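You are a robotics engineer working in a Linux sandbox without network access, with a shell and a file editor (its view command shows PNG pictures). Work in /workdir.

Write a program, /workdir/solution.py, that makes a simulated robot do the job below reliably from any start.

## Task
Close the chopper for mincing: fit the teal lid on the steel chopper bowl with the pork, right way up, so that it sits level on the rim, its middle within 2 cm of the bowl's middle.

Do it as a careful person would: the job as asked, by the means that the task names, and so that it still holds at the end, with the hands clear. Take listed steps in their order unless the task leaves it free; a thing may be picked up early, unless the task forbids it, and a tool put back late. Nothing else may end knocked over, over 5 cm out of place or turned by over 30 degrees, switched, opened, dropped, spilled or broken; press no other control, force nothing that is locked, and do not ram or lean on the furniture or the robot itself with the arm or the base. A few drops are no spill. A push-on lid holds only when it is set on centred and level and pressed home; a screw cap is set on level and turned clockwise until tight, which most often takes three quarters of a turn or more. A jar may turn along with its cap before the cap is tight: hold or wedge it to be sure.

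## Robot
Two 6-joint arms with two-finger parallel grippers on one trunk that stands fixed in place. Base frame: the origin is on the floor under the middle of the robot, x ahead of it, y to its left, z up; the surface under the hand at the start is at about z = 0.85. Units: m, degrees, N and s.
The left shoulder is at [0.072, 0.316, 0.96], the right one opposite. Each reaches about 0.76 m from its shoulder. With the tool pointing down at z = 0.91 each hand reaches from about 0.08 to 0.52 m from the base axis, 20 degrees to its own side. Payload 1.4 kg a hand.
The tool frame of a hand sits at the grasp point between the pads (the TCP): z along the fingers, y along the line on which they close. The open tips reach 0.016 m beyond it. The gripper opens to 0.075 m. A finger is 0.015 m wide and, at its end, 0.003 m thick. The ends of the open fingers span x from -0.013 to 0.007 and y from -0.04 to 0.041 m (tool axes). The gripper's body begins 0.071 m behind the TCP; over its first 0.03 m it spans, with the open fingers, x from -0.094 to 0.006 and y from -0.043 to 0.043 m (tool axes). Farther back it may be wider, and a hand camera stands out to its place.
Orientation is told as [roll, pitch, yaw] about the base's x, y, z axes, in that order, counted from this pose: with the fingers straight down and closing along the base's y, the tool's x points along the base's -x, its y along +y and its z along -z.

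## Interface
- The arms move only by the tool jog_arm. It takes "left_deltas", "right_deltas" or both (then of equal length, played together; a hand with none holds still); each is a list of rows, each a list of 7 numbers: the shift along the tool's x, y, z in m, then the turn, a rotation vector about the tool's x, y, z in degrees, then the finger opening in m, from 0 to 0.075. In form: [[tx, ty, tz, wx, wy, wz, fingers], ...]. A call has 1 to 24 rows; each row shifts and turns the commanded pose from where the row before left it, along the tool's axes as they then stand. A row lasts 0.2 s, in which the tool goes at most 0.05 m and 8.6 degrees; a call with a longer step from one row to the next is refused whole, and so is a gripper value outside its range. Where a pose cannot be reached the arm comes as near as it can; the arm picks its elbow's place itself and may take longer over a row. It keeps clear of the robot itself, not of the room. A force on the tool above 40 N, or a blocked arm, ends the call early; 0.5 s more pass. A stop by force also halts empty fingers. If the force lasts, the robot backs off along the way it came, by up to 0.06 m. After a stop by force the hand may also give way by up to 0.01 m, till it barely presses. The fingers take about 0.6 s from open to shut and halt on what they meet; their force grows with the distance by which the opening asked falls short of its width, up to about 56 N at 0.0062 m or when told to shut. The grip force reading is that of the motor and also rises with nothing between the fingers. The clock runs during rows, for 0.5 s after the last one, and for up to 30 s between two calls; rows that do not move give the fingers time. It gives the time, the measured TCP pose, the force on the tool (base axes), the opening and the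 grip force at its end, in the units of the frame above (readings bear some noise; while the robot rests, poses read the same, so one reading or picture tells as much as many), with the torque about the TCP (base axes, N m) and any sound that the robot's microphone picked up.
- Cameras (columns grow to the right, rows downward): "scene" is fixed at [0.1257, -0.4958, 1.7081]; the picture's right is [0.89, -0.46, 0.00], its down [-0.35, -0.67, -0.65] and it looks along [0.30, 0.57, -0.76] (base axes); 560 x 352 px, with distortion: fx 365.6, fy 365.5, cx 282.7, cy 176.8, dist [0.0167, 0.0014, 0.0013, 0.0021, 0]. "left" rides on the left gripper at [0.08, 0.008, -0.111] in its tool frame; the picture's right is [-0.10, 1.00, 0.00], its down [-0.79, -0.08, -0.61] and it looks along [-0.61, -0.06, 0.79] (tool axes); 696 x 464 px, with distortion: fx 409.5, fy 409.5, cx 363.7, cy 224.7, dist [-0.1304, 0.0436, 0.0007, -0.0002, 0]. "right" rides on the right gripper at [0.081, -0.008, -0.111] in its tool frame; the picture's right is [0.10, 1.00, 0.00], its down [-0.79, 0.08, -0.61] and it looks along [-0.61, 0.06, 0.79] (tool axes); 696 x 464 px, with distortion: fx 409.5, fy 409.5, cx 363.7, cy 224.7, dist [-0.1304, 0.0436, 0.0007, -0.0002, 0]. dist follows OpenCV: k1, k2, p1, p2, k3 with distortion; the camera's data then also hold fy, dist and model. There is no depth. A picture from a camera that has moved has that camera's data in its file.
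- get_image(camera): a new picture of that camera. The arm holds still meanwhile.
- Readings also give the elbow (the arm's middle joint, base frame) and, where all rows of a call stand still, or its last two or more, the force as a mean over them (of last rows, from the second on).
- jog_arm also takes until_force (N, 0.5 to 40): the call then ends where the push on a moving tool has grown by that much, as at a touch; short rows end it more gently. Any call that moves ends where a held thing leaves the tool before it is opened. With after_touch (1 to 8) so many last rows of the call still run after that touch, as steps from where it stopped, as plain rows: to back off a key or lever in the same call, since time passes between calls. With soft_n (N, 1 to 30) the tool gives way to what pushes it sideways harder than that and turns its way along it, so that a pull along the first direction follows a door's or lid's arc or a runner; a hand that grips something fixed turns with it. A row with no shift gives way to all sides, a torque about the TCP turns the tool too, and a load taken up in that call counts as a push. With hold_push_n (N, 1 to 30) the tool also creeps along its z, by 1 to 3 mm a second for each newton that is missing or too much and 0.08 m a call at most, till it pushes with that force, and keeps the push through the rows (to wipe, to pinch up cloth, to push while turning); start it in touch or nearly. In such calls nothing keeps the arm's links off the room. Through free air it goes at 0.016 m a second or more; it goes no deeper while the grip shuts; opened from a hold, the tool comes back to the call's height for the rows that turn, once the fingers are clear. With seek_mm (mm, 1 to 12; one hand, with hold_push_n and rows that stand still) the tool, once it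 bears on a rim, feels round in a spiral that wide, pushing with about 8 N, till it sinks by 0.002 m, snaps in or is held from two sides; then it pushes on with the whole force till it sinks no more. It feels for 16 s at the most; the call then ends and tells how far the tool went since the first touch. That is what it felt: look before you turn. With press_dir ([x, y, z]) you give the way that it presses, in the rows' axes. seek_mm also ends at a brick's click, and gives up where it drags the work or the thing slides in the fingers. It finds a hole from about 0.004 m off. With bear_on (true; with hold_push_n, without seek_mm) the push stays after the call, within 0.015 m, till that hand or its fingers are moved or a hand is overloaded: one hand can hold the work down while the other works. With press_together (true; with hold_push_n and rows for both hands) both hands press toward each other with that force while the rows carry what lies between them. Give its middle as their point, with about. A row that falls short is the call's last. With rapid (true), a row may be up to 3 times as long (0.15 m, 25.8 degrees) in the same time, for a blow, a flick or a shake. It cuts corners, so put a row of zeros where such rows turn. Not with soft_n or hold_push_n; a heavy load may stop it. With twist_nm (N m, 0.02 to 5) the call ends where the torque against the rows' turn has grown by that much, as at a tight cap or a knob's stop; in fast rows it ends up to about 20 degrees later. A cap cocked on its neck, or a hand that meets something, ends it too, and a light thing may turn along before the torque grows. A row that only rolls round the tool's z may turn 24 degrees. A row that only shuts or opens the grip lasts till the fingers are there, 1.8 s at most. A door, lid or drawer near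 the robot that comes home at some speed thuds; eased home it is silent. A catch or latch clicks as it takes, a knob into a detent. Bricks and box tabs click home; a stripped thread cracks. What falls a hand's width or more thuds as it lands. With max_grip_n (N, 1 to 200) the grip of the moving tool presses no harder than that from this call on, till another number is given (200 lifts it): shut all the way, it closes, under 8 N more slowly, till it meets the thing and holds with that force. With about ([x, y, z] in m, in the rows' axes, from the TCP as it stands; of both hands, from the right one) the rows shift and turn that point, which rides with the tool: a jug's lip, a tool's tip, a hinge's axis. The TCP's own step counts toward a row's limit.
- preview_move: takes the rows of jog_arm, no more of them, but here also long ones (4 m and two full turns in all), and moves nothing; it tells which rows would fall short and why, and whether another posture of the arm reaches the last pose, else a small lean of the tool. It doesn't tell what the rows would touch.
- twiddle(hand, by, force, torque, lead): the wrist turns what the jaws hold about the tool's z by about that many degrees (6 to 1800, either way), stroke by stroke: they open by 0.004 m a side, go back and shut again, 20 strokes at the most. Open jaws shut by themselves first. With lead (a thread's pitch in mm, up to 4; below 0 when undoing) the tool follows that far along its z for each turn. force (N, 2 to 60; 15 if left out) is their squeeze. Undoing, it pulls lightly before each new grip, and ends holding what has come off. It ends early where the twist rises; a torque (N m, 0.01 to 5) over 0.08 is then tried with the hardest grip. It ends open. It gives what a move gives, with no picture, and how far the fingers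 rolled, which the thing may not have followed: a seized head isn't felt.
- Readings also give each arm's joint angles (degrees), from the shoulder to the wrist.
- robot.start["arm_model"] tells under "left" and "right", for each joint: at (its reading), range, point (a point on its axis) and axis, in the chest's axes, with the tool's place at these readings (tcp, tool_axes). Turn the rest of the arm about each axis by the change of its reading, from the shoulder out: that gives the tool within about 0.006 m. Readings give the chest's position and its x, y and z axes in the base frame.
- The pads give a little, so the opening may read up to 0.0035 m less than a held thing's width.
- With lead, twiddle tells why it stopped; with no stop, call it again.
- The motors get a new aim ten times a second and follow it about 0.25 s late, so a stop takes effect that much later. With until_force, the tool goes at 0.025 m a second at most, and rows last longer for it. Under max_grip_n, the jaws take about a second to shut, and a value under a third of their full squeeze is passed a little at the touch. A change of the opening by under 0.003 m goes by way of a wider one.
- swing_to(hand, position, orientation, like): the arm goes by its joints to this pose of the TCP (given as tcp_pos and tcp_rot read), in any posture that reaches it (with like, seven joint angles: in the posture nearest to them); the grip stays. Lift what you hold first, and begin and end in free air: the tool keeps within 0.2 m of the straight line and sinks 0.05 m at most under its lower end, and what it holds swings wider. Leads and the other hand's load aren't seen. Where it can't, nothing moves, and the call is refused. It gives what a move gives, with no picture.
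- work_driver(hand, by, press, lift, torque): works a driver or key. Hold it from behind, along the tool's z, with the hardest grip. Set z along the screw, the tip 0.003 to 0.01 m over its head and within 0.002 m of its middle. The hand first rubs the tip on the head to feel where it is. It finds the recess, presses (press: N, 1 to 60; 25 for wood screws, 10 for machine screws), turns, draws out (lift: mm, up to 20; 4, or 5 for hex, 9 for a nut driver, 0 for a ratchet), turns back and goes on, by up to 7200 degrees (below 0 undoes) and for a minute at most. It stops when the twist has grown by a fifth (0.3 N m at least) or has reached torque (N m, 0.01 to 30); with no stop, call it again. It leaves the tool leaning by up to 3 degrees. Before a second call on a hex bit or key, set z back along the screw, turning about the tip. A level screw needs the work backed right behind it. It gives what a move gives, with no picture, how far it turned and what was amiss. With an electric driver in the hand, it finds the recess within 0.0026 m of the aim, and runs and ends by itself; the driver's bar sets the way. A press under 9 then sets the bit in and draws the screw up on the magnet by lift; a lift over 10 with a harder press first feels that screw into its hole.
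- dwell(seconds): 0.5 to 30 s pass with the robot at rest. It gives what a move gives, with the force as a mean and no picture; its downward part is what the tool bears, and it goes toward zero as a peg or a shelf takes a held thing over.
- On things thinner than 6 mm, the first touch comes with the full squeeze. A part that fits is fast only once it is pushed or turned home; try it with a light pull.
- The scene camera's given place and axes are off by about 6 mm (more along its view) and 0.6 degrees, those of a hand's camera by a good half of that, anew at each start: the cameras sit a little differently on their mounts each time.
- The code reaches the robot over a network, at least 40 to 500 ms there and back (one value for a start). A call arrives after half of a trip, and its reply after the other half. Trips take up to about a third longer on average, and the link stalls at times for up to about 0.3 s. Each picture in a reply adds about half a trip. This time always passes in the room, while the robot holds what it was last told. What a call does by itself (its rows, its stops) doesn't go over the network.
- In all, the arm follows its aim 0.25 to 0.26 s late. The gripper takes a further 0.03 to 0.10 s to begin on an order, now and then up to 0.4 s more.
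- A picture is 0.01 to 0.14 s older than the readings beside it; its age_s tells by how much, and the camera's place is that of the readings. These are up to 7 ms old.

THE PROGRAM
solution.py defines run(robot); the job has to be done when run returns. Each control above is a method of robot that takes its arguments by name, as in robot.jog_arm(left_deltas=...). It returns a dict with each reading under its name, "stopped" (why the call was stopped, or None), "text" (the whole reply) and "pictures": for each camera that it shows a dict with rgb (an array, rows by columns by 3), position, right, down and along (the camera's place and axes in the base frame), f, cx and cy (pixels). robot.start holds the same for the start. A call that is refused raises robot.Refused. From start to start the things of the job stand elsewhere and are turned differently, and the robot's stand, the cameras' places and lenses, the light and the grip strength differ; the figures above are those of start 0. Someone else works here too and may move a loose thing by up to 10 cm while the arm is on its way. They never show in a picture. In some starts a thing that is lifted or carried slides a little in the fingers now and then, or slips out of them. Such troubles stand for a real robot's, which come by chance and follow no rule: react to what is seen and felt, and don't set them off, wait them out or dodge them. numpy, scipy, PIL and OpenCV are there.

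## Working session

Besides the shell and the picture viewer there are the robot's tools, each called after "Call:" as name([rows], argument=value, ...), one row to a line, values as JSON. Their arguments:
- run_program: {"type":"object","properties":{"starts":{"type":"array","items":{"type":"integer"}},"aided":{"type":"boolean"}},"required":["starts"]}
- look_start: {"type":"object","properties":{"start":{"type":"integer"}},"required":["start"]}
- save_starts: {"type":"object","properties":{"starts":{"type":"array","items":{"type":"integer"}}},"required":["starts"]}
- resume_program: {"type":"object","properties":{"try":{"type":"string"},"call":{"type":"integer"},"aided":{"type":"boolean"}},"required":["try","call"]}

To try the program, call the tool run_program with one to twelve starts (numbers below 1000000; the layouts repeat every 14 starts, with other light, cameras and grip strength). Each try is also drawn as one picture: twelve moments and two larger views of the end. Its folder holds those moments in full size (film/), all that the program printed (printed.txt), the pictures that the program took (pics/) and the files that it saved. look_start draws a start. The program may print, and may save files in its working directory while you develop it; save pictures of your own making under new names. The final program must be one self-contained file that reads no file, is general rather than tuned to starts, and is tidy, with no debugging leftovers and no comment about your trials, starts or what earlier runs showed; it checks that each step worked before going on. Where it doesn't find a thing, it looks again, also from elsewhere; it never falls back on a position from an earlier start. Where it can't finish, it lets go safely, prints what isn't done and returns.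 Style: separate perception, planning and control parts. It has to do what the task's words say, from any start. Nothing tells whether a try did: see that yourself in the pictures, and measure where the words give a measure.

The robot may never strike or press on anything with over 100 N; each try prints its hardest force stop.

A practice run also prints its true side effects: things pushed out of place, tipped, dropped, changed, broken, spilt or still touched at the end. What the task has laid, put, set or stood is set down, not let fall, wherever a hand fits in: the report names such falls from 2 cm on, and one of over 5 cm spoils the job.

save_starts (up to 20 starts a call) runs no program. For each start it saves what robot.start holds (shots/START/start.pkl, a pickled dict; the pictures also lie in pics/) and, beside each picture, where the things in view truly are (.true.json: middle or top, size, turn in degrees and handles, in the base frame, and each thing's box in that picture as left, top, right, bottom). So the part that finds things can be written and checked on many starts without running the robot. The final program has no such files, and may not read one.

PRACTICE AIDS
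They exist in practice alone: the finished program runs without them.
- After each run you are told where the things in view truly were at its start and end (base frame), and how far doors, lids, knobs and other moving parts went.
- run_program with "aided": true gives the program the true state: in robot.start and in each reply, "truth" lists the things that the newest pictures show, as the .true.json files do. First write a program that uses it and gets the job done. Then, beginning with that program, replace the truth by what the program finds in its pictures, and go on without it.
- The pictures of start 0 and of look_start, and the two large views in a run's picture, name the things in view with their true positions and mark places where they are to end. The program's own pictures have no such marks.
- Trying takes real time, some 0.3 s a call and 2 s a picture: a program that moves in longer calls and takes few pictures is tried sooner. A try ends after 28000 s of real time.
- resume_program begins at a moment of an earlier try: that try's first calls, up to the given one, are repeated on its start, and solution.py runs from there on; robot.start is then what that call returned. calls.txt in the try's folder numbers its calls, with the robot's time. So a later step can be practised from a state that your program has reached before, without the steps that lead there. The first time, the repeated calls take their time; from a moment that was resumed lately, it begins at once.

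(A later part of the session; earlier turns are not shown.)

Call:
run_program(starts=[100,101,102,103,104,105,106,107,108,109,110,111])

```text
start 100: the program ran to its end; ended at 107 s after 73 calls; force stops 0; side effects: none; picture: runs/020_start100/film.png
truly, at the start (base frame, m): teal chopper lid middle [0.528, 0.334, 0.871], turned -90.0 degrees; chopper bowl rim top [0.481, 0.031, 0.98], turned -90.0 degrees; cooker less key middle [0.503, -0.272, 0.91], slid to -0.0 (shut 0.0, open 0.002); black induction cooker middle [0.657, -0.227, 0.88], turned -90.0 degrees; shallow steel pan middle [0.638, -0.498, 0.896], turned -90.0 degrees; domed steel lid middle [0.638, -0.498, 0.963], turned -90.0 degrees; steel stock pot middle [0.705, -0.226, 1.005], turned -90.0 degrees; white chopper spindle middle [0.481, 0.031, 0.931], turned -90.0 degrees; steel chopper bowl middle [0.481, 0.031, 0.916], turned -66.0 degrees; orange gas valve middle [0.013, 0.438, 0.655], turned to 0.0 degrees (shut 0.0, open 180.0); yellow gas hose middle [0.59, 0.554, 0.827]; top left drawer unit drawer middle [0.632, -0.075, 0.721], slid to 0.0 (shut 0.0, open 0.495); dark steel tray middle [0.655, -0.569, 0.858], turned -90.0 degrees; dark red dishcloth middle [0.567, -0.682, 0.86], its own corners [[0.506, -0.617, 0.857], [0.505, -0.742, 0.857], [0.51, -0.745, 0.863], [0.509, -0.62, 0.863]], 52% lying open; second left drawer unit drawer middle [0.632, -0.075, 0.579], slid to 0.0 (shut 0.0, open 0.495)
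truly, at the end (base frame, m): teal chopper lid middle [0.481, 0.031, 0.992], turned -125.0 degrees; chopper bowl rim top [0.481, 0.031, 0.98], turned -90.0 degrees; steel chopper bowl middle [0.481, 0.031, 0.916], turned -66.0 degrees; white chopper spindle middle [0.481, 0.031, 0.931], turned -90.0 degrees; steel stock pot middle [0.705, -0.226, 1.005], turned -90.0 degrees; black induction cooker middle [0.657, -0.227, 0.88], turned -90.0 degrees; yellow gas hose middle [0.59, 0.554, 0.827]; domed steel lid middle [0.638, -0.498, 0.963], turned -90.0 degrees
truly, parts that move: cooker less key slides from 0 (shut) to 2 (open) mm: -0 at the start, -0 to -0 on the way, -0 at the end; orange gas valve turns from 0 (shut) to 180 (open) degrees: 0 at the start, 0 to 0 on the way, 0 at the end; top left drawer unit drawer slides from 0 (shut) to 495 (open) mm: 0 at the start, 0 to 0 on the way, 0 at the end; second left drawer unit drawer slides from 0 (shut) to 495 (open) mm: 0 at the start, 0 to 0 on the way, 0 at the end; pulse key slides from 0 (shut) to 3 (open) mm: -0 at the start, -0 to -0 on the way, -0 at the end; round middle key slides from 0 (shut) to 3 (open) mm: -0 at the start, -0 to -0 on the way, -0 at the end; crescent key slides from 0 (shut) to 3 (open) mm: -0 at the start, -0 to -0 on the way, -0 at the end; interlock pin slides from 0 (shut) to 5 (open) mm: -0 at the start, -0 to -0 on the way, -0 at the end
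Trouble: the lid is not where it was.
The chopper is closed: the lid lies 0.3 mm off centre, -0.2 mm above its seat and tilted by 0.2 degrees.

start 101: the program ran to its end; ended at 77 s after 58 calls; force stops 0; side effects: none; picture: runs/020_start101/film.png
truly, at the start (base frame, m): teal chopper lid middle [0.532, 0.343, 0.871], turned -90.0 degrees; chopper bowl rim top [0.481, 0.031, 0.98], turned -90.0 degrees; cooker power key middle [0.503, -0.336, 0.91], slid to -0.0 (shut 0.0, open 0.002); black induction cooker middle [0.657, -0.227, 0.88], turned -90.0 degrees; shallow steel pan middle [0.638, -0.498, 0.896], turned -90.0 degrees; domed steel lid middle [0.638, -0.498, 0.963], turned -90.0 degrees; steel stock pot middle [0.705, -0.226, 1.005], turned -90.0 degrees; white chopper spindle middle [0.481, 0.031, 0.931], turned -90.0 degrees; steel chopper bowl middle [0.481, 0.031, 0.916], turned -66.0 degrees; yellow gas hose middle [0.59, 0.554, 0.827]; top left drawer unit drawer middle [0.632, -0.075, 0.721], slid to 0.0 (shut 0.0, open 0.495); dark steel tray middle [0.655, -0.569, 0.858], turned -90.0 degrees; second left drawer unit drawer middle [0.632, -0.075, 0.579], slid to 0.0 (shut 0.0, open 0.495)
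truly, at the end (base frame, m): teal chopper lid middle [0.483, 0.031, 0.992], turned -121.0 degrees; chopper bowl rim top [0.481, 0.031, 0.98], turned -90.0 degrees; cooker less key middle [0.503, -0.272, 0.91], slid to -0.0 (shut 0.0, open 0.002); cooker more key middle [0.503, -0.303, 0.91], slid to -0.0 (shut 0.0, open 0.002); steel chopper bowl middle [0.481, 0.031, 0.916], turned -66.0 degrees; white chopper spindle middle [0.481, 0.031, 0.931], turned -90.0 degrees; cooker power key middle [0.503, -0.336, 0.91], slid to -0.0 (shut 0.0, open 0.002); steel stock pot middle [0.705, -0.226, 1.005], turned -90.0 degrees; black induction cooker middle [0.657, -0.227, 0.88], turned -90.0 degrees; yellow gas hose middle [0.59, 0.554, 0.827]; domed steel lid middle [0.638, -0.498, 0.963], turned -90.0 degrees
truly, parts that move: cooker power key slides from 0 (shut) to 2 (open) mm: -0 at the start, -0 to -0 on the way, -0 at the end; top left drawer unit drawer slides from 0 (shut) to 495 (open) mm: 0 at the start, 0 to 0 on the way, 0 at the end; second left drawer unit drawer slides from 0 (shut) to 495 (open) mm: 0 at the start, 0 to 0 on the way, 0 at the end; cooker less key slides from 0 (shut) to 2 (open) mm: -0 at the start, -0 to -0 on the way, -0 at the end; cooker more key slides from 0 (shut) to 2 (open) mm: -0 at the start, -0 to -0 on the way, -0 at the end; pulse key slides from 0 (shut) to 3 (open) mm: -0 at the start, -0 to -0 on the way, -0 at the end; round middle key slides from 0 (shut) to 3 (open) mm: -0 at the start, -0 to -0 on the way, -0 at the end; crescent key slides from 0 (shut) to 3 (open) mm: -0 at the start, -0 to -0 on the way, -0 at the end
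The chopper is closed: the lid lies 2.4 mm off centre, -0.2 mm above its seat and tilted by 1.1 degrees.

start 102: the program ran to its end; ended at 122 s after 87 calls; force stops 0; side effects: none; picture: runs/020_start102/film.png
truly, at the start (base frame, m): teal chopper lid middle [0.556, 0.349, 0.871], turned -90.0 degrees; chopper bowl rim top [0.531, 0.031, 0.98], turned -90.0 degrees; black induction cooker middle [0.707, -0.227, 0.88], turned -90.0 degrees; orange gas valve middle [0.063, 0.438, 0.655], turned to 0.0 degrees (shut 0.0, open 180.0); shallow steel pan middle [0.688, -0.498, 0.896], turned -90.0 degrees; domed steel lid middle [0.688, -0.498, 0.963], turned -90.0 degrees; white chopper spindle middle [0.531, 0.031, 0.931], turned -90.0 degrees; steel chopper bowl middle [0.531, 0.031, 0.916], turned -66.0 degrees; steel stock pot middle [0.755, -0.226, 1.005], turned -90.0 degrees; top left drawer unit drawer middle [0.682, -0.075, 0.721], slid to 0.0 (shut 0.0, open 0.495); yellow gas hose middle [0.64, 0.554, 0.827]; dark steel tray middle [0.705, -0.569, 0.858], turned -90.0 degrees
truly, at the end (base frame, m): teal chopper lid middle [0.532, 0.031, 0.992], turned -125.0 degrees; chopper bowl rim top [0.531, 0.031, 0.98], turned -90.0 degrees; cooker less key middle [0.553, -0.272, 0.91], slid to -0.0 (shut 0.0, open 0.002); steel chopper bowl middle [0.531, 0.031, 0.916], turned -66.0 degrees; white chopper spindle middle [0.531, 0.031, 0.931], turned -90.0 degrees; steel stock pot middle [0.755, -0.226, 1.005], turned -90.0 degrees; black induction cooker middle [0.707, -0.227, 0.88], turned -90.0 degrees
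truly, parts that move: orange gas valve turns from 0 (shut) to 180 (open) degrees: 0 at the start, 0 to 0 on the way, 0 at the end; top left drawer unit drawer slides from 0 (shut) to 495 (open) mm: 0 at the start, 0 to 0 on the way, 0 at the end; pulse key slides from 0 (shut) to 3 (open) mm: -0 at the start, -0 to -0 on the way, -0 at the end; crescent key slides from 0 (shut) to 3 (open) mm: -0 at the start, -0 to -0 on the way, -0 at the end; cooker less key slides from 0 (shut) to 2 (open) mm: -0 at the start, -0 to -0 on the way, -0 at the end
Trouble: stopped in row 9 (left hand): the held thing left the tool; the commanded pose is now the measured one.
The chopper is closed: the lid lies 1.4 mm off centre, 0.0 mm above its seat and tilted by 0.8 degrees.

start 103: the program ran to its end; ended at 95 s after 59 calls; force stops 0; side effects: none; picture: runs/020_start103/film.png
truly, at the start (base frame, m): teal chopper lid middle [0.625, 0.291, 0.871], turned -90.0 degrees; chopper bowl rim top [0.581, -0.019, 0.98], turned -90.0 degrees; cooker less key middle [0.603, -0.322, 0.91], slid to -0.0 (shut 0.0, open 0.002); cooker more key middle [0.603, -0.353, 0.91], slid to -0.0 (shut 0.0, open 0.002); cooker power key middle [0.603, -0.386, 0.91], slid to -0.0 (shut 0.0, open 0.002); white chopper spindle middle [0.581, -0.019, 0.931], turned -90.0 degrees; steel chopper bowl middle [0.581, -0.019, 0.916], turned -66.0 degrees; yellow gas hose middle [0.69, 0.504, 0.827]; black induction cooker middle [0.757, -0.277, 0.88], turned -90.0 degrees; top left drawer unit drawer middle [0.732, -0.125, 0.721], slid to 0.0 (shut 0.0, open 0.495); shallow steel pan middle [0.738, -0.548, 0.896], turned -90.0 degrees; steel stock pot middle [0.805,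 -0.276, 1.005], turned -90.0 degrees; domed steel lid middle [0.738, -0.548, 0.963], turned -90.0 degrees; cereal bowl middle [0.642, 0.315, 0.524], turned -98.0 degrees
truly, at the end (base frame, m): teal chopper lid middle [0.582, -0.02, 0.992], turned -114.0 degrees; chopper bowl rim top [0.581, -0.019, 0.98], turned -90.0 degrees; cooker less key middle [0.603, -0.322, 0.91], slid to -0.0 (shut 0.0, open 0.002); steel chopper bowl middle [0.581, -0.019, 0.916], turned -66.0 degrees; white chopper spindle middle [0.581, -0.019, 0.931], turned -90.0 degrees; cooker more key middle [0.603, -0.353, 0.91], slid to -0.0 (shut 0.0, open 0.002); cooker power key middle [0.603, -0.386, 0.91], slid to -0.0 (shut 0.0, open 0.002); steel stock pot middle [0.805, -0.276, 1.005], turned -90.0 degrees; black induction cooker middle [0.757, -0.277, 0.88], turned -90.0 degrees
truly, parts that move: cooker less key slides from 0 (shut) to 2 (open) mm: -0 at the start, -0 to -0 on the way, -0 at the end; cooker more key slides from 0 (shut) to 2 (open) mm: -0 at the start, -0 to -0 on the way, -0 at the end; cooker power key slides from 0 (shut) to 2 (open) mm: -0 at the start, -0 to -0 on the way, -0 at the end; top left drawer unit drawer slides from 0 (shut) to 495 (open) mm: 0 at the start, 0 to 0 on the way, 0 at the end; pulse key slides from 0 (shut) to 3 (open) mm: -0 at the start, -0 to -0 on the way, -0 at the end; round middle key slides from 0 (shut) to 3 (open) mm: -0 at the start, -0 to -0 on the way, -0 at the end; crescent key slides from 0 (shut) to 3 (open) mm: -0 at the start, -0 to -0 on the way, -0 at the end
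The chopper is closed: the lid lies 2.2 mm off centre, 0.5 mm above its seat and tilted by 0.2 degrees.

start 104: the program ran to its end; ended at 66 s after 52 calls; force stops 0; side effects: none; picture: runs/020_start104/film.png
truly, at the start (base frame, m): teal chopper lid middle [0.509, 0.346, 0.871], turned -90.0 degrees; chopper bowl rim top [0.481, 0.031, 0.98], turned -90.0 degrees; black induction cooker middle [0.657, -0.227, 0.88], turned -90.0 degrees; shallow steel pan middle [0.638, -0.498, 0.896], turned -90.0 degrees; domed steel lid middle [0.638, -0.498, 0.963], turned -90.0 degrees; steel stock pot middle [0.705, -0.226, 1.005], turned -90.0 degrees; white chopper spindle middle [0.481, 0.031, 0.931], turned -90.0 degrees; steel chopper bowl middle [0.481, 0.031, 0.916], turned -66.0 degrees; yellow gas hose middle [0.59, 0.554, 0.827]; dark steel tray middle [0.655, -0.569, 0.858], turned -90.0 degrees; second left drawer unit drawer middle [0.632, -0.075, 0.579], slid to 0.0 (shut 0.0, open 0.495)
truly, at the end (base frame, m): teal chopper lid middle [0.482, 0.03, 0.992], turned -126.0 degrees; cooker less key middle [0.503, -0.272, 0.91], slid to -0.0 (shut 0.0, open 0.002); cooker more key middle [0.503, -0.303, 0.91], slid to -0.0 (shut 0.0, open 0.002); steel chopper bowl middle [0.481, 0.031, 0.916], turned -66.0 degrees; white chopper spindle middle [0.481, 0.031, 0.931], turned -90.0 degrees; cooker power key middle [0.503, -0.336, 0.91], slid to -0.0 (shut 0.0, open 0.002); steel stock pot middle [0.705, -0.226, 1.005], turned -90.0 degrees; black induction cooker middle [0.657, -0.227, 0.88], turned -90.0 degrees; yellow gas hose middle [0.59, 0.554, 0.827]
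truly, parts that move: second left drawer unit drawer slides from 0 (shut) to 495 (open) mm: 0 at the start, 0 to 0 on the way, 0 at the end; cooker less key slides from 0 (shut) to 2 (open) mm: -0 at the start, -0 to -0 on the way, -0 at the end; cooker power key slides from 0 (shut) to 2 (open) mm: -0 at the start, -0 to -0 on the way, -0 at the end; cooker more key slides from 0 (shut) to 2 (open) mm: -0 at the start, -0 to -0 on the way, -0 at the end; pulse key slides from 0 (shut) to 3 (open) mm: -0 at the start, -0 to -0 on the way, -0 at the end; round middle key slides from 0 (shut) to 3 (open) mm: -0 at the start, -0 to -0 on the way, -0 at the end; crescent key slides from 0 (shut) to 3 (open) mm: -0 at the start, -0 to -0 on the way, -0 at the end
The chopper is closed: the lid lies 2.3 mm off centre, -0.2 mm above its seat and tilted by 0.6 degrees.

start 105: the program ran to its end; ended at 100 s after 66 calls; force stops 0; side effects: none; picture: runs/020_start105/film.png
truly, at the start (base frame, m): teal chopper lid middle [0.653, 0.384, 0.871], turned -90.0 degrees; chopper bowl rim top [0.581, 0.081, 0.98], turned -90.0 degrees; orange gas valve middle [0.113, 0.488, 0.655], turned to 0.0 degrees (shut 0.0, open 180.0); shallow steel pan middle [0.738, -0.448, 0.896], turned -90.0 degrees; domed steel lid middle [0.738, -0.448, 0.963], turned -90.0 degrees; black induction cooker middle [0.757, -0.177, 0.88], turned -90.0 degrees; dark steel tray middle [0.755, -0.519, 0.858], turned -90.0 degrees; white chopper spindle middle [0.581, 0.081, 0.931], turned -90.0 degrees; steel chopper bowl middle [0.581, 0.081, 0.916], turned -66.0 degrees; dark red dishcloth middle [0.667, -0.632, 0.86], its own corners [[0.606, -0.567, 0.857],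 [0.605, -0.692, 0.857], [0.61, -0.695, 0.863], [0.609, -0.57, 0.863]], 52% lying open; steel stock pot middle [0.805, -0.176, 1.005], turned -90.0 degrees
truly, at the end (base frame, m): teal chopper lid middle [0.583, 0.08, 0.992], turned -118.0 degrees; chopper bowl rim top [0.581, 0.081, 0.98], turned -90.0 degrees; steel chopper bowl middle [0.581, 0.081, 0.916], turned -66.0 degrees; white chopper spindle middle [0.581, 0.081, 0.931], turned -90.0 degrees; steel stock pot middle [0.805, -0.176, 1.005], turned -90.0 degrees; black induction cooker middle [0.757, -0.177, 0.88], turned -90.0 degrees; domed steel lid middle [0.738, -0.448, 0.963], turned -90.0 degrees
truly, parts that move: orange gas valve turns from 0 (shut) to 180 (open) degrees: 0 at the start, 0 to 0 on the way, 0 at the end; pulse key slides from 0 (shut) to 3 (open) mm: -0 at the start, -0 to -0 on the way, -0 at the end; round middle key slides from 0 (shut) to 3 (open) mm: -0 at the start, -0 to -0 on the way, -0 at the end; crescent key slides from 0 (shut) to 3 (open) mm: -0 at the start, -0 to -0 on the way, -0 at the end; top left drawer unit drawer slides from 0 (shut) to 495 (open) mm: 0 at the start, 0 to 0 on the way, 0 at the end; interlock pin slides from 0 (shut) to 5 (open) mm: -0 at the start, -0 to -0 on the way, -0 at the end
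The chopper is closed: the lid lies 2.1 mm off centre, 0.7 mm above its seat and tilted by 0.1 degrees.

start 106: the program ran to its end; ended at 116 s after 86 calls; force stops 0; side effects: none; picture: runs/020_start106/film.png
truly, at the start (base frame, m): teal chopper lid middle [0.558, 0.349, 0.871], turned -90.0 degrees; chopper bowl rim top [0.531, 0.031, 0.98], turned -90.0 degrees; black induction cooker middle [0.707, -0.227, 0.88], turned -90.0 degrees; shallow steel pan middle [0.688, -0.498, 0.896], turned -90.0 degrees; white chopper spindle middle [0.531, 0.031, 0.931], turned -90.0 degrees; steel chopper bowl middle [0.531, 0.031, 0.916], turned -66.0 degrees; steel stock pot middle [0.755, -0.226, 1.005], turned -90.0 degrees; top left drawer unit drawer middle [0.682, -0.075, 0.721], slid to 0.0 (shut 0.0, open 0.495); yellow gas hose middle [0.64, 0.554, 0.827]; dark steel tray middle [0.705, -0.569, 0.858], turned -90.0 degrees
truly, at the end (base frame, m): teal chopper lid middle [0.532, 0.03, 0.992], turned -126.0 degrees; chopper bowl rim top [0.531, 0.031, 0.98], turned -90.0 degrees; steel chopper bowl middle [0.531, 0.031, 0.916], turned -66.0 degrees; white chopper spindle middle [0.531, 0.031, 0.931], turned -90.0 degrees; steel stock pot middle [0.755, -0.226, 1.005], turned -90.0 degrees; black induction cooker middle [0.707, -0.227, 0.88], turned -90.0 degrees; domed steel lid middle [0.688, -0.498, 0.963], turned -90.0 degrees
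truly, parts that move: top left drawer unit drawer slides from 0 (shut) to 495 (open) mm: 0 at the start, 0 to 0 on the way, 0 at the end; pulse key slides from 0 (shut) to 3 (open) mm: -0 at the start, -0 to -0 on the way, -0 at the end; round middle key slides from 0 (shut) to 3 (open) mm: -0 at the start, -0 to -0 on the way, -0 at the end; crescent key slides from 0 (shut) to 3 (open) mm: -0 at the start, -0 to -0 on the way, -0 at the end
Trouble: stopped in row 8 (left hand): the held thing left the tool; the commanded pose is now the measured one.
The chopper is closed: the lid lies 1.4 mm off centre, 0.1 mm above its seat and tilted by 0.2 degrees.

start 107: the program ran to its end; ended at 86 s after 60 calls; force stops 0; side effects: none; picture: runs/020_start107/film.png
truly, at the start (base frame, m): teal chopper lid middle [0.608, 0.388, 0.871], turned -90.0 degrees; chopper bowl rim top [0.581, 0.081, 0.98], turned -90.0 degrees; cooker power key middle [0.603, -0.286, 0.91], slid to -0.0 (shut 0.0, open 0.002); shallow steel pan middle [0.738, -0.448, 0.896], turned -90.0 degrees; domed steel lid middle [0.738, -0.448, 0.963], turned -90.0 degrees; black induction cooker middle [0.757, -0.177, 0.88], turned -90.0 degrees; dark steel tray middle [0.755, -0.519, 0.858], turned -90.0 degrees; white chopper spindle middle [0.581, 0.081, 0.931], turned -90.0 degrees; steel chopper bowl middle [0.581, 0.081, 0.916], turned -66.0 degrees; dark red dishcloth middle [0.667, -0.632, 0.86], its own corners [[0.606, -0.567, 0.857], [0.605, -0.692, 0.857], [0.61, -0.695, 0.863], [0.609, -0.57, 0.863]], 52% lying open; steel stock pot middle [0.805, -0.176, 1.005], turned -90.0 degrees
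truly, at the end (base frame, m): teal chopper lid middle [0.582, 0.081, 0.992], turned -121.0 degrees; chopper bowl rim top [0.581, 0.081, 0.98], turned -90.0 degrees; steel chopper bowl middle [0.581, 0.081, 0.916], turned -66.0 degrees; cooker power key middle [0.603, -0.286, 0.91], slid to -0.0 (shut 0.0, open 0.002); white chopper spindle middle [0.581, 0.081, 0.931], turned -90.0 degrees; steel stock pot middle [0.805, -0.176, 1.005], turned -90.0 degrees; black induction cooker middle [0.757, -0.177, 0.88], turned -90.0 degrees; domed steel lid middle [0.738, -0.448, 0.963], turned -90.0 degrees
truly, parts that move: cooker power key slides from 0 (shut) to 2 (open) mm: -0 at the start, -0 to -0 on the way, -0 at the end; pulse key slides from 0 (shut) to 3 (open) mm: -0 at the start, -0 to -0 on the way, -0 at the end; round middle key slides from 0 (shut) to 3 (open) mm: -0 at the start, -0 to -0 on the way, -0 at the end; crescent key slides from 0 (shut) to 3 (open) mm: -0 at the start, -0 to -0 on the way, -0 at the end; top left drawer unit drawer slides from 0 (shut) to 495 (open) mm: 0 at the start, 0 to 0 on the way, 0 at the end
The chopper is closed: the lid lies 1.6 mm off centre, 0.7 mm above its seat and tilted by 0.8 degrees.

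start 108: the program ran to its end; ended at 81 s after 61 calls; force stops 0; side effects: none; picture: runs/020_start108/film.png
truly, at the start (base frame, m): teal chopper lid middle [0.579, 0.347, 0.871], turned -90.0 degrees; chopper bowl rim top [0.531, 0.031, 0.98], turned -90.0 degrees; cooker more key middle [0.553, -0.303, 0.91], slid to -0.0 (shut 0.0, open 0.002); cooker less key middle [0.553, -0.272, 0.91], slid to -0.0 (shut 0.0, open 0.002); cooker power key middle [0.553, -0.336, 0.91], slid to -0.0 (shut 0.0, open 0.002); black induction cooker middle [0.707, -0.227, 0.88], turned -90.0 degrees; shallow steel pan middle [0.688, -0.498, 0.896], turned -90.0 degrees; domed steel lid middle [0.688, -0.498, 0.963], turned -90.0 degrees; white chopper spindle middle [0.531, 0.031, 0.931], turned -90.0 degrees; steel chopper bowl middle [0.531, 0.031, 0.916], turned -66.0 degrees; steel stock pot middle [0.755, -0.226, 1.005], turned -90.0 degrees; top left drawer unit drawer middle [0.682, -0.075, 0.721], slid to 0.0 (shut 0.0, open 0.495); yellow gas hose middle [0.64, 0.554, 0.827]; dark steel tray middle [0.705, -0.569, 0.858], turned -90.0 degrees; dark red dishcloth middle [0.617, -0.682, 0.86], its own corners [[0.556, -0.617, 0.857], [0.555, -0.742, 0.857], [0.56, -0.745, 0.863], [0.559, -0.62, 0.863]], 52% lying open
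truly, at the end (base frame, m): teal chopper lid middle [0.532, 0.03, 0.992], turned -125.0 degrees; chopper bowl rim top [0.531, 0.031, 0.98], turned -90.0 degrees; cooker less key middle [0.553, -0.272, 0.91], slid to -0.0 (shut 0.0, open 0.002); cooker more key middle [0.553, -0.303, 0.91], slid to -0.0 (shut 0.0, open 0.002); steel chopper bowl middle [0.531, 0.031, 0.916], turned -66.0 degrees; white chopper spindle middle [0.531, 0.031, 0.931], turned -90.0 degrees; cooker power key middle [0.553, -0.336, 0.91], slid to -0.0 (shut 0.0, open 0.002); steel stock pot middle [0.755, -0.226, 1.005], turned -90.0 degrees; black induction cooker middle [0.707, -0.227, 0.88], turned -90.0 degrees
truly, parts that move: cooker more key slides from 0 (shut) to 2 (open) mm: -0 at the start, -0 to -0 on the way, -0 at the end; cooker less key slides from 0 (shut) to 2 (open) mm: -0 at the start, -0 to -0 on the way, -0 at the end; cooker power key slides from 0 (shut) to 2 (open) mm: -0 at the start, -0 to -0 on the way, -0 at the end; top left drawer unit drawer slides from 0 (shut) to 495 (open) mm: 0 at the start, 0 to 0 on the way, 0 at the end; pulse key slides from 0 (shut) to 3 (open) mm: -0 at the start, -0 to -0 on the way, -0 at the end; round middle key slides from 0 (shut) to 3 (open) mm: -0 at the start, -0 to -0 on the way, -0 at the end; crescent key slides from 0 (shut) to 3 (open) mm: -0 at the start, -0 to -0 on the way, -0 at the end; interlock pin slides from 0 (shut) to 5 (open) mm: -0 at the start, -0 to -0 on the way, -0 at the end
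The chopper is closed: the lid lies 2.2 mm off centre, -0.2 mm above its seat and tilted by 0.6 degrees.

start 109: the program ran to its end; ended at 69 s after 54 calls; force stops 0; side effects: none; picture: runs/020_start109/film.png
truly, at the start (base frame, m): teal chopper lid middle [0.597, 0.286, 0.871], turned -90.0 degrees; chopper bowl rim top [0.581, -0.019, 0.98], turned -90.0 degrees; cooker less key middle [0.603, -0.322, 0.91], slid to -0.0 (shut 0.0, open 0.002); cooker more key middle [0.603, -0.353, 0.91], slid to -0.0 (shut 0.0, open 0.002); cooker power key middle [0.603, -0.386, 0.91], slid to -0.0 (shut 0.0, open 0.002); white chopper spindle middle [0.581, -0.019, 0.931], turned -90.0 degrees; steel chopper bowl middle [0.581, -0.019, 0.916], turned -66.0 degrees; orange gas valve middle [0.113, 0.388, 0.655], turned to 0.0 degrees (shut 0.0, open 180.0); black induction cooker middle [0.757, -0.277, 0.88], turned -90.0 degrees; top left drawer unit drawer middle [0.732, -0.125, 0.721], slid to 0.0 (shut 0.0, open 0.495); steel stock pot middle [0.805, -0.276, 1.005], turned -90.0 degrees; shallow steel pan middle [0.738, -0.548, 0.896], turned -90.0 degrees; yellow gas hose middle [0.69, 0.504, 0.827]
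truly, at the end (base frame, m): teal chopper lid middle [0.583, -0.019, 0.992], turned -117.0 degrees; chopper bowl rim top [0.581, -0.019, 0.98], turned -90.0 degrees; cooker less key middle [0.603, -0.322, 0.91], slid to -0.0 (shut 0.0, open 0.002); cooker more key middle [0.603, -0.353, 0.91], slid to -0.0 (shut 0.0, open 0.002); steel chopper bowl middle [0.581, -0.019, 0.916], turned -66.0 degrees; white chopper spindle middle [0.581, -0.019, 0.931], turned -90.0 degrees; cooker power key middle [0.603, -0.386, 0.91], slid to -0.0 (shut 0.0, open 0.002); steel stock pot middle [0.805, -0.276, 1.005], turned -90.0 degrees; black induction cooker middle [0.757, -0.277, 0.88], turned -90.0 degrees
truly, parts that move: cooker less key slides from 0 (shut) to 2 (open) mm: -0 at the start, -0 to -0 on the way, -0 at the end; cooker more key slides from 0 (shut) to 2 (open) mm: -0 at the start, -0 to -0 on the way, -0 at the end; cooker power key slides from 0 (shut) to 2 (open) mm: -0 at the start, -0 to -0 on the way, -0 at the end; orange gas valve turns from 0 (shut) to 180 (open) degrees: 0 at the start, 0 to 0 on the way, 0 at the end; top left drawer unit drawer slides from 0 (shut) to 495 (open) mm: 0 at the start, 0 to 0 on the way, 0 at the end; pulse key slides from 0 (shut) to 3 (open) mm: -0 at the start, -0 to -0 on the way, -0 at the end; round middle key slides from 0 (shut) to 3 (open) mm: -0 at the start, -0 to -0 on the way, -0 at the end; crescent key slides from 0 (shut) to 3 (open) mm: -0 at the start, -0 to -0 on the way, -0 at the end
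The chopper is closed: the lid lies 2.4 mm off centre, 0.7 mm above its seat and tilted by 0.3 degrees.

start 110: the program ran to its end; ended at 95 s after 63 calls; force stops 0; side effects: none; picture: runs/020_start110/film.png
truly, at the start (base frame, m): teal chopper lid middle [0.596, 0.384, 0.871], turned -90.0 degrees; chopper bowl rim top [0.531, 0.081, 0.98], turned -90.0 degrees; orange gas valve middle [0.063, 0.488, 0.655], turned to 0.0 degrees (shut 0.0, open 180.0); shallow steel pan middle [0.688, -0.448, 0.896], turned -90.0 degrees; domed steel lid middle [0.688, -0.448, 0.963], turned -90.0 degrees; black induction cooker middle [0.707, -0.177, 0.88], turned -90.0 degrees; dark steel tray middle [0.705, -0.519, 0.858], turned -90.0 degrees; steel stock pot middle [0.755, -0.176, 1.005], turned -90.0 degrees; dark red dishcloth middle [0.617, -0.632, 0.86], its own corners [[0.556, -0.567, 0.857], [0.555, -0.692, 0.857], [0.56, -0.695, 0.863], [0.559, -0.57, 0.863]], 52% lying open; white chopper spindle middle [0.531, 0.081, 0.931], turned -90.0 degrees; steel chopper bowl middle [0.531, 0.081, 0.916], turned -66.0 degrees; yellow gas hose middle [0.64, 0.604, 0.827]; top left drawer unit drawer middle [0.682, -0.025, 0.721], slid to 0.0 (shut 0.0, open 0.495)
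truly, at the end (base frame, m): teal chopper lid middle [0.53, 0.08, 0.992], turned -121.0 degrees; chopper bowl rim top [0.531, 0.081, 0.98], turned -90.0 degrees; steel chopper bowl middle [0.531, 0.081, 0.916], turned -66.0 degrees; white chopper spindle middle [0.531, 0.081, 0.931], turned -90.0 degrees; steel stock pot middle [0.755, -0.176, 1.005], turned -90.0 degrees; black induction cooker middle [0.707, -0.177, 0.88], turned -90.0 degrees; domed steel lid middle [0.688, -0.448, 0.963], turned -90.0 degrees
truly, parts that move: orange gas valve turns from 0 (shut) to 180 (open) degrees: 0 at the start, 0 to 0 on the way, 0 at the end; top left drawer unit drawer slides from 0 (shut) to 495 (open) mm: 0 at the start, 0 to 0 on the way, 0 at the end; pulse key slides from 0 (shut) to 3 (open) mm: -0 at the start, -0 to -0 on the way, -0 at the end; round middle key slides from 0 (shut) to 3 (open) mm: -0 at the start, -0 to -0 on the way, -0 at the end; crescent key slides from 0 (shut) to 3 (open) mm: -0 at the start, -0 to -0 on the way, -0 at the end; interlock pin slides from 0 (shut) to 5 (open) mm: -0 at the start, -0 to -0 on the way, -0 at the end
The chopper is closed: the lid lies 1.2 mm off centre, 0.2 mm above its seat and tilted by 0.2 degrees.

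start 111: the program ran to its end; ended at 80 s after 54 calls; force stops 0; side effects: none; picture: runs/020_start111/film.png
truly, at the start (base frame, m): teal chopper lid middle [0.566, 0.342, 0.871], turned -90.0 degrees; chopper bowl rim top [0.531, 0.031, 0.98], turned -90.0 degrees; black induction cooker middle [0.707, -0.227, 0.88], turned -90.0 degrees; shallow steel pan middle [0.688, -0.498, 0.896], turned -90.0 degrees; white chopper spindle middle [0.531, 0.031, 0.931], turned -90.0 degrees; steel chopper bowl middle [0.531, 0.031, 0.916], turned -66.0 degrees; domed steel lid middle [0.688, -0.498, 0.963], turned -90.0 degrees; steel stock pot middle [0.755, -0.226, 1.005], turned -90.0 degrees; top left drawer unit drawer middle [0.682, -0.075, 0.721], slid to 0.0 (shut 0.0, open 0.495); yellow gas hose middle [0.64, 0.554, 0.827]; dark steel tray middle [0.705, -0.569, 0.858], turned -90.0 degrees; dark red dishcloth middle [0.617, -0.682, 0.86], its own corners [[0.556, -0.617, 0.857], [0.555, -0.742, 0.857], [0.56, -0.745, 0.863], [0.559, -0.62, 0.863]], 52% lying open
truly, at the end (base frame, m): teal chopper lid middle [0.532, 0.031, 0.992], turned -126.0 degrees; chopper bowl rim top [0.531, 0.031, 0.98], turned -90.0 degrees; steel chopper bowl middle [0.531, 0.031, 0.916], turned -66.0 degrees; white chopper spindle middle [0.531, 0.031, 0.931], turned -90.0 degrees; steel stock pot middle [0.755, -0.226, 1.005], turned -90.0 degrees; black induction cooker middle [0.707, -0.227, 0.88], turned -90.0 degrees
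truly, parts that move: top left drawer unit drawer slides from 0 (shut) to 495 (open) mm: 0 at the start, 0 to 0 on the way, 0 at the end; pulse key slides from 0 (shut) to 3 (open) mm: -0 at the start, -0 to -0 on the way, -0 at the end; round middle key slides from 0 (shut) to 3 (open) mm: -0 at the start, -0 to -0 on the way, -0 at the end; crescent key slides from 0 (shut) to 3 (open) mm: -0 at the start, -0 to -0 on the way, -0 at the end
The chopper is closed: the lid lies 1.1 mm off centre, -0.8 mm above its seat and tilted by 0.8 degrees.
```

View /workdir/runs/020_start100/film.png

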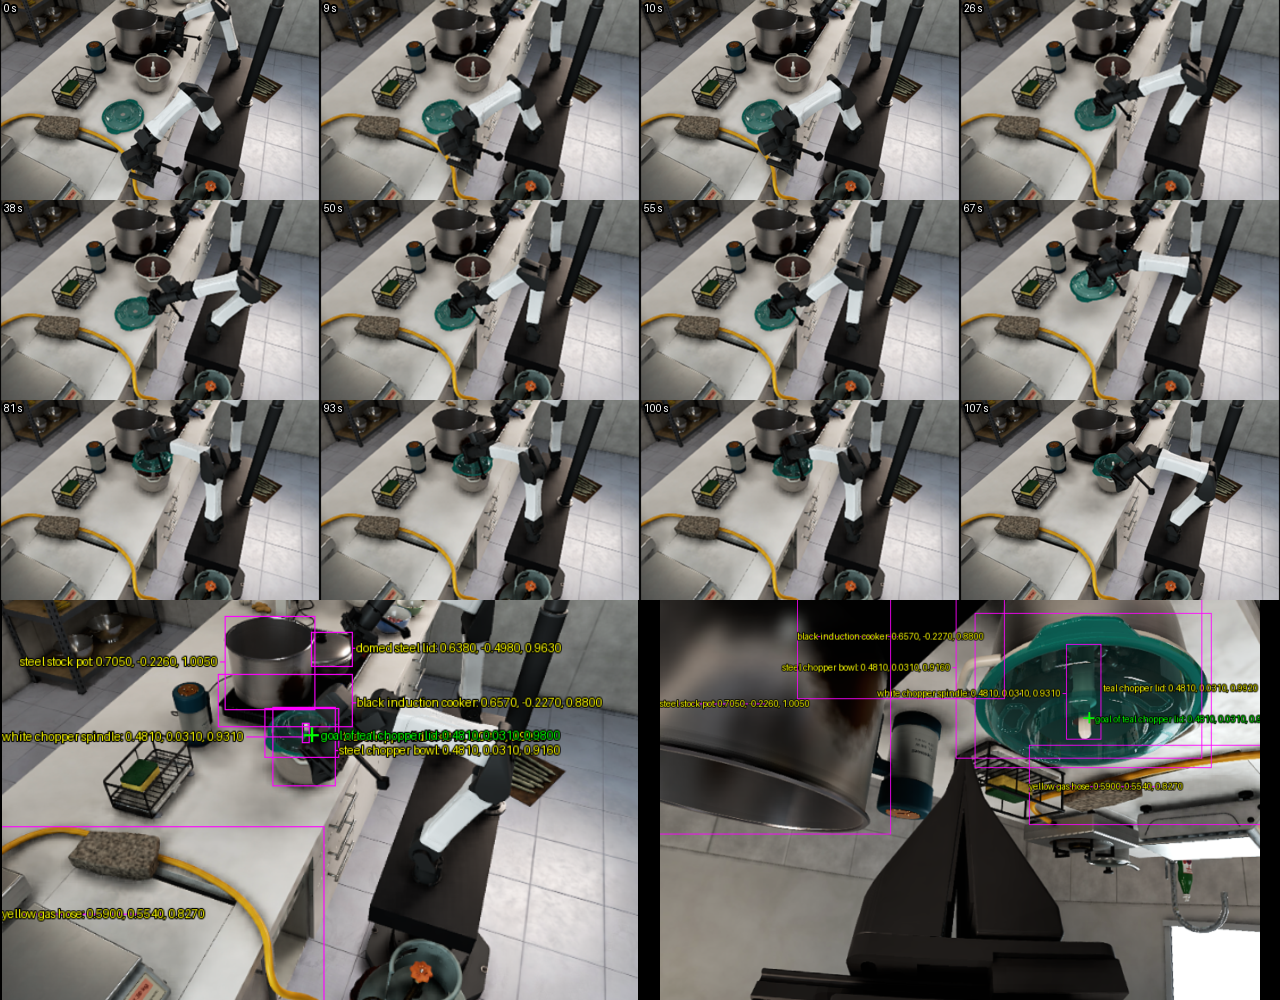

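View /workdir/runs/020_start102/film.png

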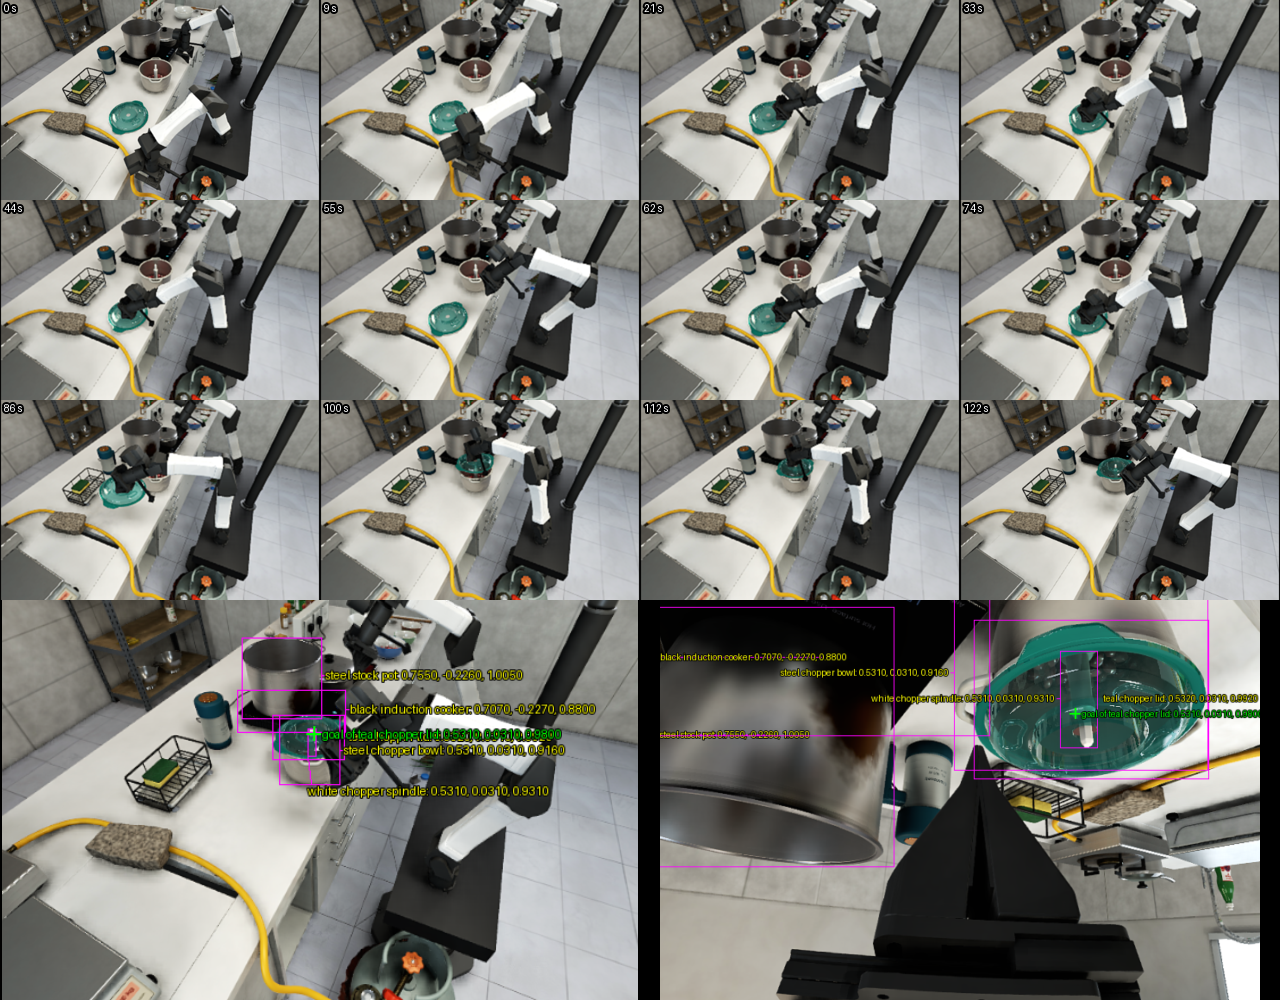

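```bash
cd /workdir; for s in 100 102 106; do echo == $s; ls runs/020_start$s runs/020_start$s/pics | head -60 | tr '\n' ' '; echo; cut -c1-160 runs/020_start$s/calls.txt | head -45; done
```

```text
== 100
runs/020_start100: calls.txt film film.png pics printed.txt solution.py  runs/020_start100/pics: 000_left.json 000_left.png 000_right.json 000_right.png 000_scene.json 000_scene.png 003_scene.json 003_scene.png 005_right.json 005_right.png 008_right.json 008_right.png 009_scene.json 009_scene.png 011_left.json 011_left.png 016_left.json 016_left.png 022_scene.json 022_scene.png 024_left.json 024_left.png 030_left.json 030_left.png 034_left.json 034_left.png 043_left.json 043_left.png 048_left.json 048_left.png 049_right.json 049_right.png 055_left.json 055_left.png 056_right.json 056_right.png 059_left.json 059_left.png 061_right.json 061_right.png 064_right.json 064_right.png 066_right.json 066_right.png 070_right.json 070_right.png 072_right.json 072_right.png 074_right.json 074_right.png 079_right.json 
1 1.9 s jog_arm
2 3.8 s jog_arm
3 4.0 s get_image
4 7.1 s jog_arm
5 7.3 s get_image
6 9.2 s jog_arm
7 9.4 s get_image
8 10.2 s get_image
9 14.7 s jog_arm
10 14.9 s get_image
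11 19.3 s jog_arm
12 20.9 s jog_arm
13 22.3 s jog_arm
14 22.5 s get_image
15 24.2 s jog_arm
16 26.4 s jog_arm
17 28.5 s jog_arm
18 30.4 s jog_arm
19 30.7 s get_image
20 33.5 s jog_arm
21 33.7 s get_image
22 37.7 s jog_arm
23 39.3 s jog_arm
24 40.6 s jog_arm
25 41.9 s jog_arm
26 42.2 s get_image
27 44.9 s jog_arm
28 46.2 s jog_arm
29 46.4 s get_image
30 48.4 s jog_arm
31 49.9 s jog_arm
32 51.3 s jog_arm
33 52.6 s jog_arm
34 53.9 s jog_arm
35 55.5 s jog_arm
36 55.7 s get_image
37 57.8 s jog_arm
38 59.8 s jog_arm
39 61.6 s jog_arm
40 61.9 s get_image
41 62.5 s get_image
42 64.2 s jog_arm
43 67.4 s jog_arm
44 68.7 s jog_arm
45 70.0 s jog_arm
== 102
runs/020_start102: calls.txt film film.png pics printed.txt solution.py  runs/020_start102/pics: 000_left.json 000_left.png 000_right.json 000_right.png 000_scene.json 000_scene.png 003_scene.json 003_scene.png 008_right.json 008_right.png 010_right.json 010_right.png 011_scene.json 011_scene.png 013_left.json 013_left.png 017_left.json 017_left.png 021_left.json 021_left.png 032_left.json 032_left.png 037_left.json 037_left.png 038_right.json 038_right.png 046_scene.json 046_scene.png 048_left.json 048_left.png 052_left.json 052_left.png 054_left.json 054_left.png 064_left.json 064_left.png 069_left.json 069_left.png 070_right.json 070_right.png 075_left.json 075_left.png 076_right.json 076_right.png 079_left.json 079_left.png 081_right.json 081_right.png 083_right.json 083_right.png 087_right.json 
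1 1.9 s jog_arm
2 3.7 s jog_arm
3 3.9 s get_image
4 6.8 s jog_arm
5 8.1 s jog_arm
6 9.4 s jog_arm
7 9.6 s get_image
8 11.3 s jog_arm
9 11.5 s get_image
10 12.2 s get_image
11 16.6 s jog_arm
12 16.7 s get_image
13 21.2 s jog_arm
14 22.7 s jog_arm
15 22.9 s get_image
16 25.3 s jog_arm
17 26.6 s jog_arm
18 26.8 s get_image
19 28.8 s jog_arm
20 30.1 s jog_arm
21 31.6 s jog_arm
22 33.1 s jog_arm
23 34.3 s jog_arm
24 35.6 s jog_arm
25 36.9 s jog_arm
26 38.4 s jog_arm
27 38.5 s get_image
28 40.4 s jog_arm
29 42.2 s jog_arm
30 43.9 s jog_arm
31 44.1 s get_image
32 44.6 s get_image
33 47.5 s jog_arm
34 48.9 s jog_arm
35 51.0 s jog_arm
36 52.7 s jog_arm
37 54.8 s jog_arm
38 55.0 s get_image
39 57.9 s jog_arm
40 58.0 s get_image
41 62.4 s jog_arm
42 63.9 s jog_arm
43 64.0 s get_image
44 66.5 s jog_arm
45 66.6 s get_image
== 106
runs/020_start106: calls.txt film film.png pics printed.txt solution.py  runs/020_start106/pics: 000_left.json 000_left.png 000_right.json 000_right.png 000_scene.json 000_scene.png 003_scene.json 003_scene.png 008_right.json 008_right.png 010_right.json 010_right.png 011_scene.json 011_scene.png 013_left.json 013_left.png 018_left.json 018_left.png 022_left.json 022_left.png 032_left.json 032_left.png 037_left.json 037_left.png 038_right.json 038_right.png 045_scene.json 045_scene.png 047_left.json 047_left.png 052_left.json 052_left.png 056_left.json 056_left.png 066_left.json 066_left.png 071_left.json 071_left.png 072_right.json 072_right.png 076_left.json 076_left.png 077_right.json 077_right.png 080_left.json 080_left.png 082_right.json 082_right.png 086_right.json 086_right.png 088_right.json 
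1 1.8 s jog_arm
2 3.6 s jog_arm
3 3.8 s get_image
4 6.6 s jog_arm
5 7.9 s jog_arm
6 9.1 s jog_arm
7 9.2 s get_image
8 10.9 s jog_arm
9 11.0 s get_image
10 11.5 s get_image
11 15.6 s jog_arm
12 15.8 s get_image
13 20.0 s jog_arm
14 21.4 s jog_arm
15 22.6 s jog_arm
16 22.7 s get_image
17 25.3 s jog_arm
18 26.5 s jog_arm
19 26.6 s get_image
20 28.4 s jog_arm
21 29.8 s jog_arm
22 31.0 s jog_arm
23 32.3 s jog_arm
24 33.7 s jog_arm
25 34.9 s jog_arm
26 36.3 s jog_arm
27 36.5 s get_image
28 38.2 s jog_arm
29 40.0 s jog_arm
30 41.6 s jog_arm
31 41.8 s get_image
32 42.2 s get_image
33 44.8 s jog_arm
34 46.2 s jog_arm
35 48.2 s jog_arm
36 49.9 s jog_arm
37 51.9 s jog_arm
38 52.0 s get_image
39 55.0 s jog_arm
40 55.1 s get_image
41 59.5 s jog_arm
42 61.0 s jog_arm
43 62.2 s jog_arm
44 62.3 s get_image
45 64.9 s jog_arm
```

```bash
cd /workdir; python3 - <<'P'
from PIL import Image
d='runs/020_start100/pics/'
ims=[Image.open(d+n).convert('RGB') for n in ('009_scene.png','022_scene.png','011_left.png','016_left.png')]
W=Image.new('RGB',(1120,352+373))
W.paste(ims[0],(0,0));W.paste(ims[1],(560,0))
W.paste(ims[2].resize((560,373)),(0,352));W.paste(ims[3].resize((560,373)),(560,352))
W.save('v/s100_moved.png')
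P
```

```text
(no output)
```

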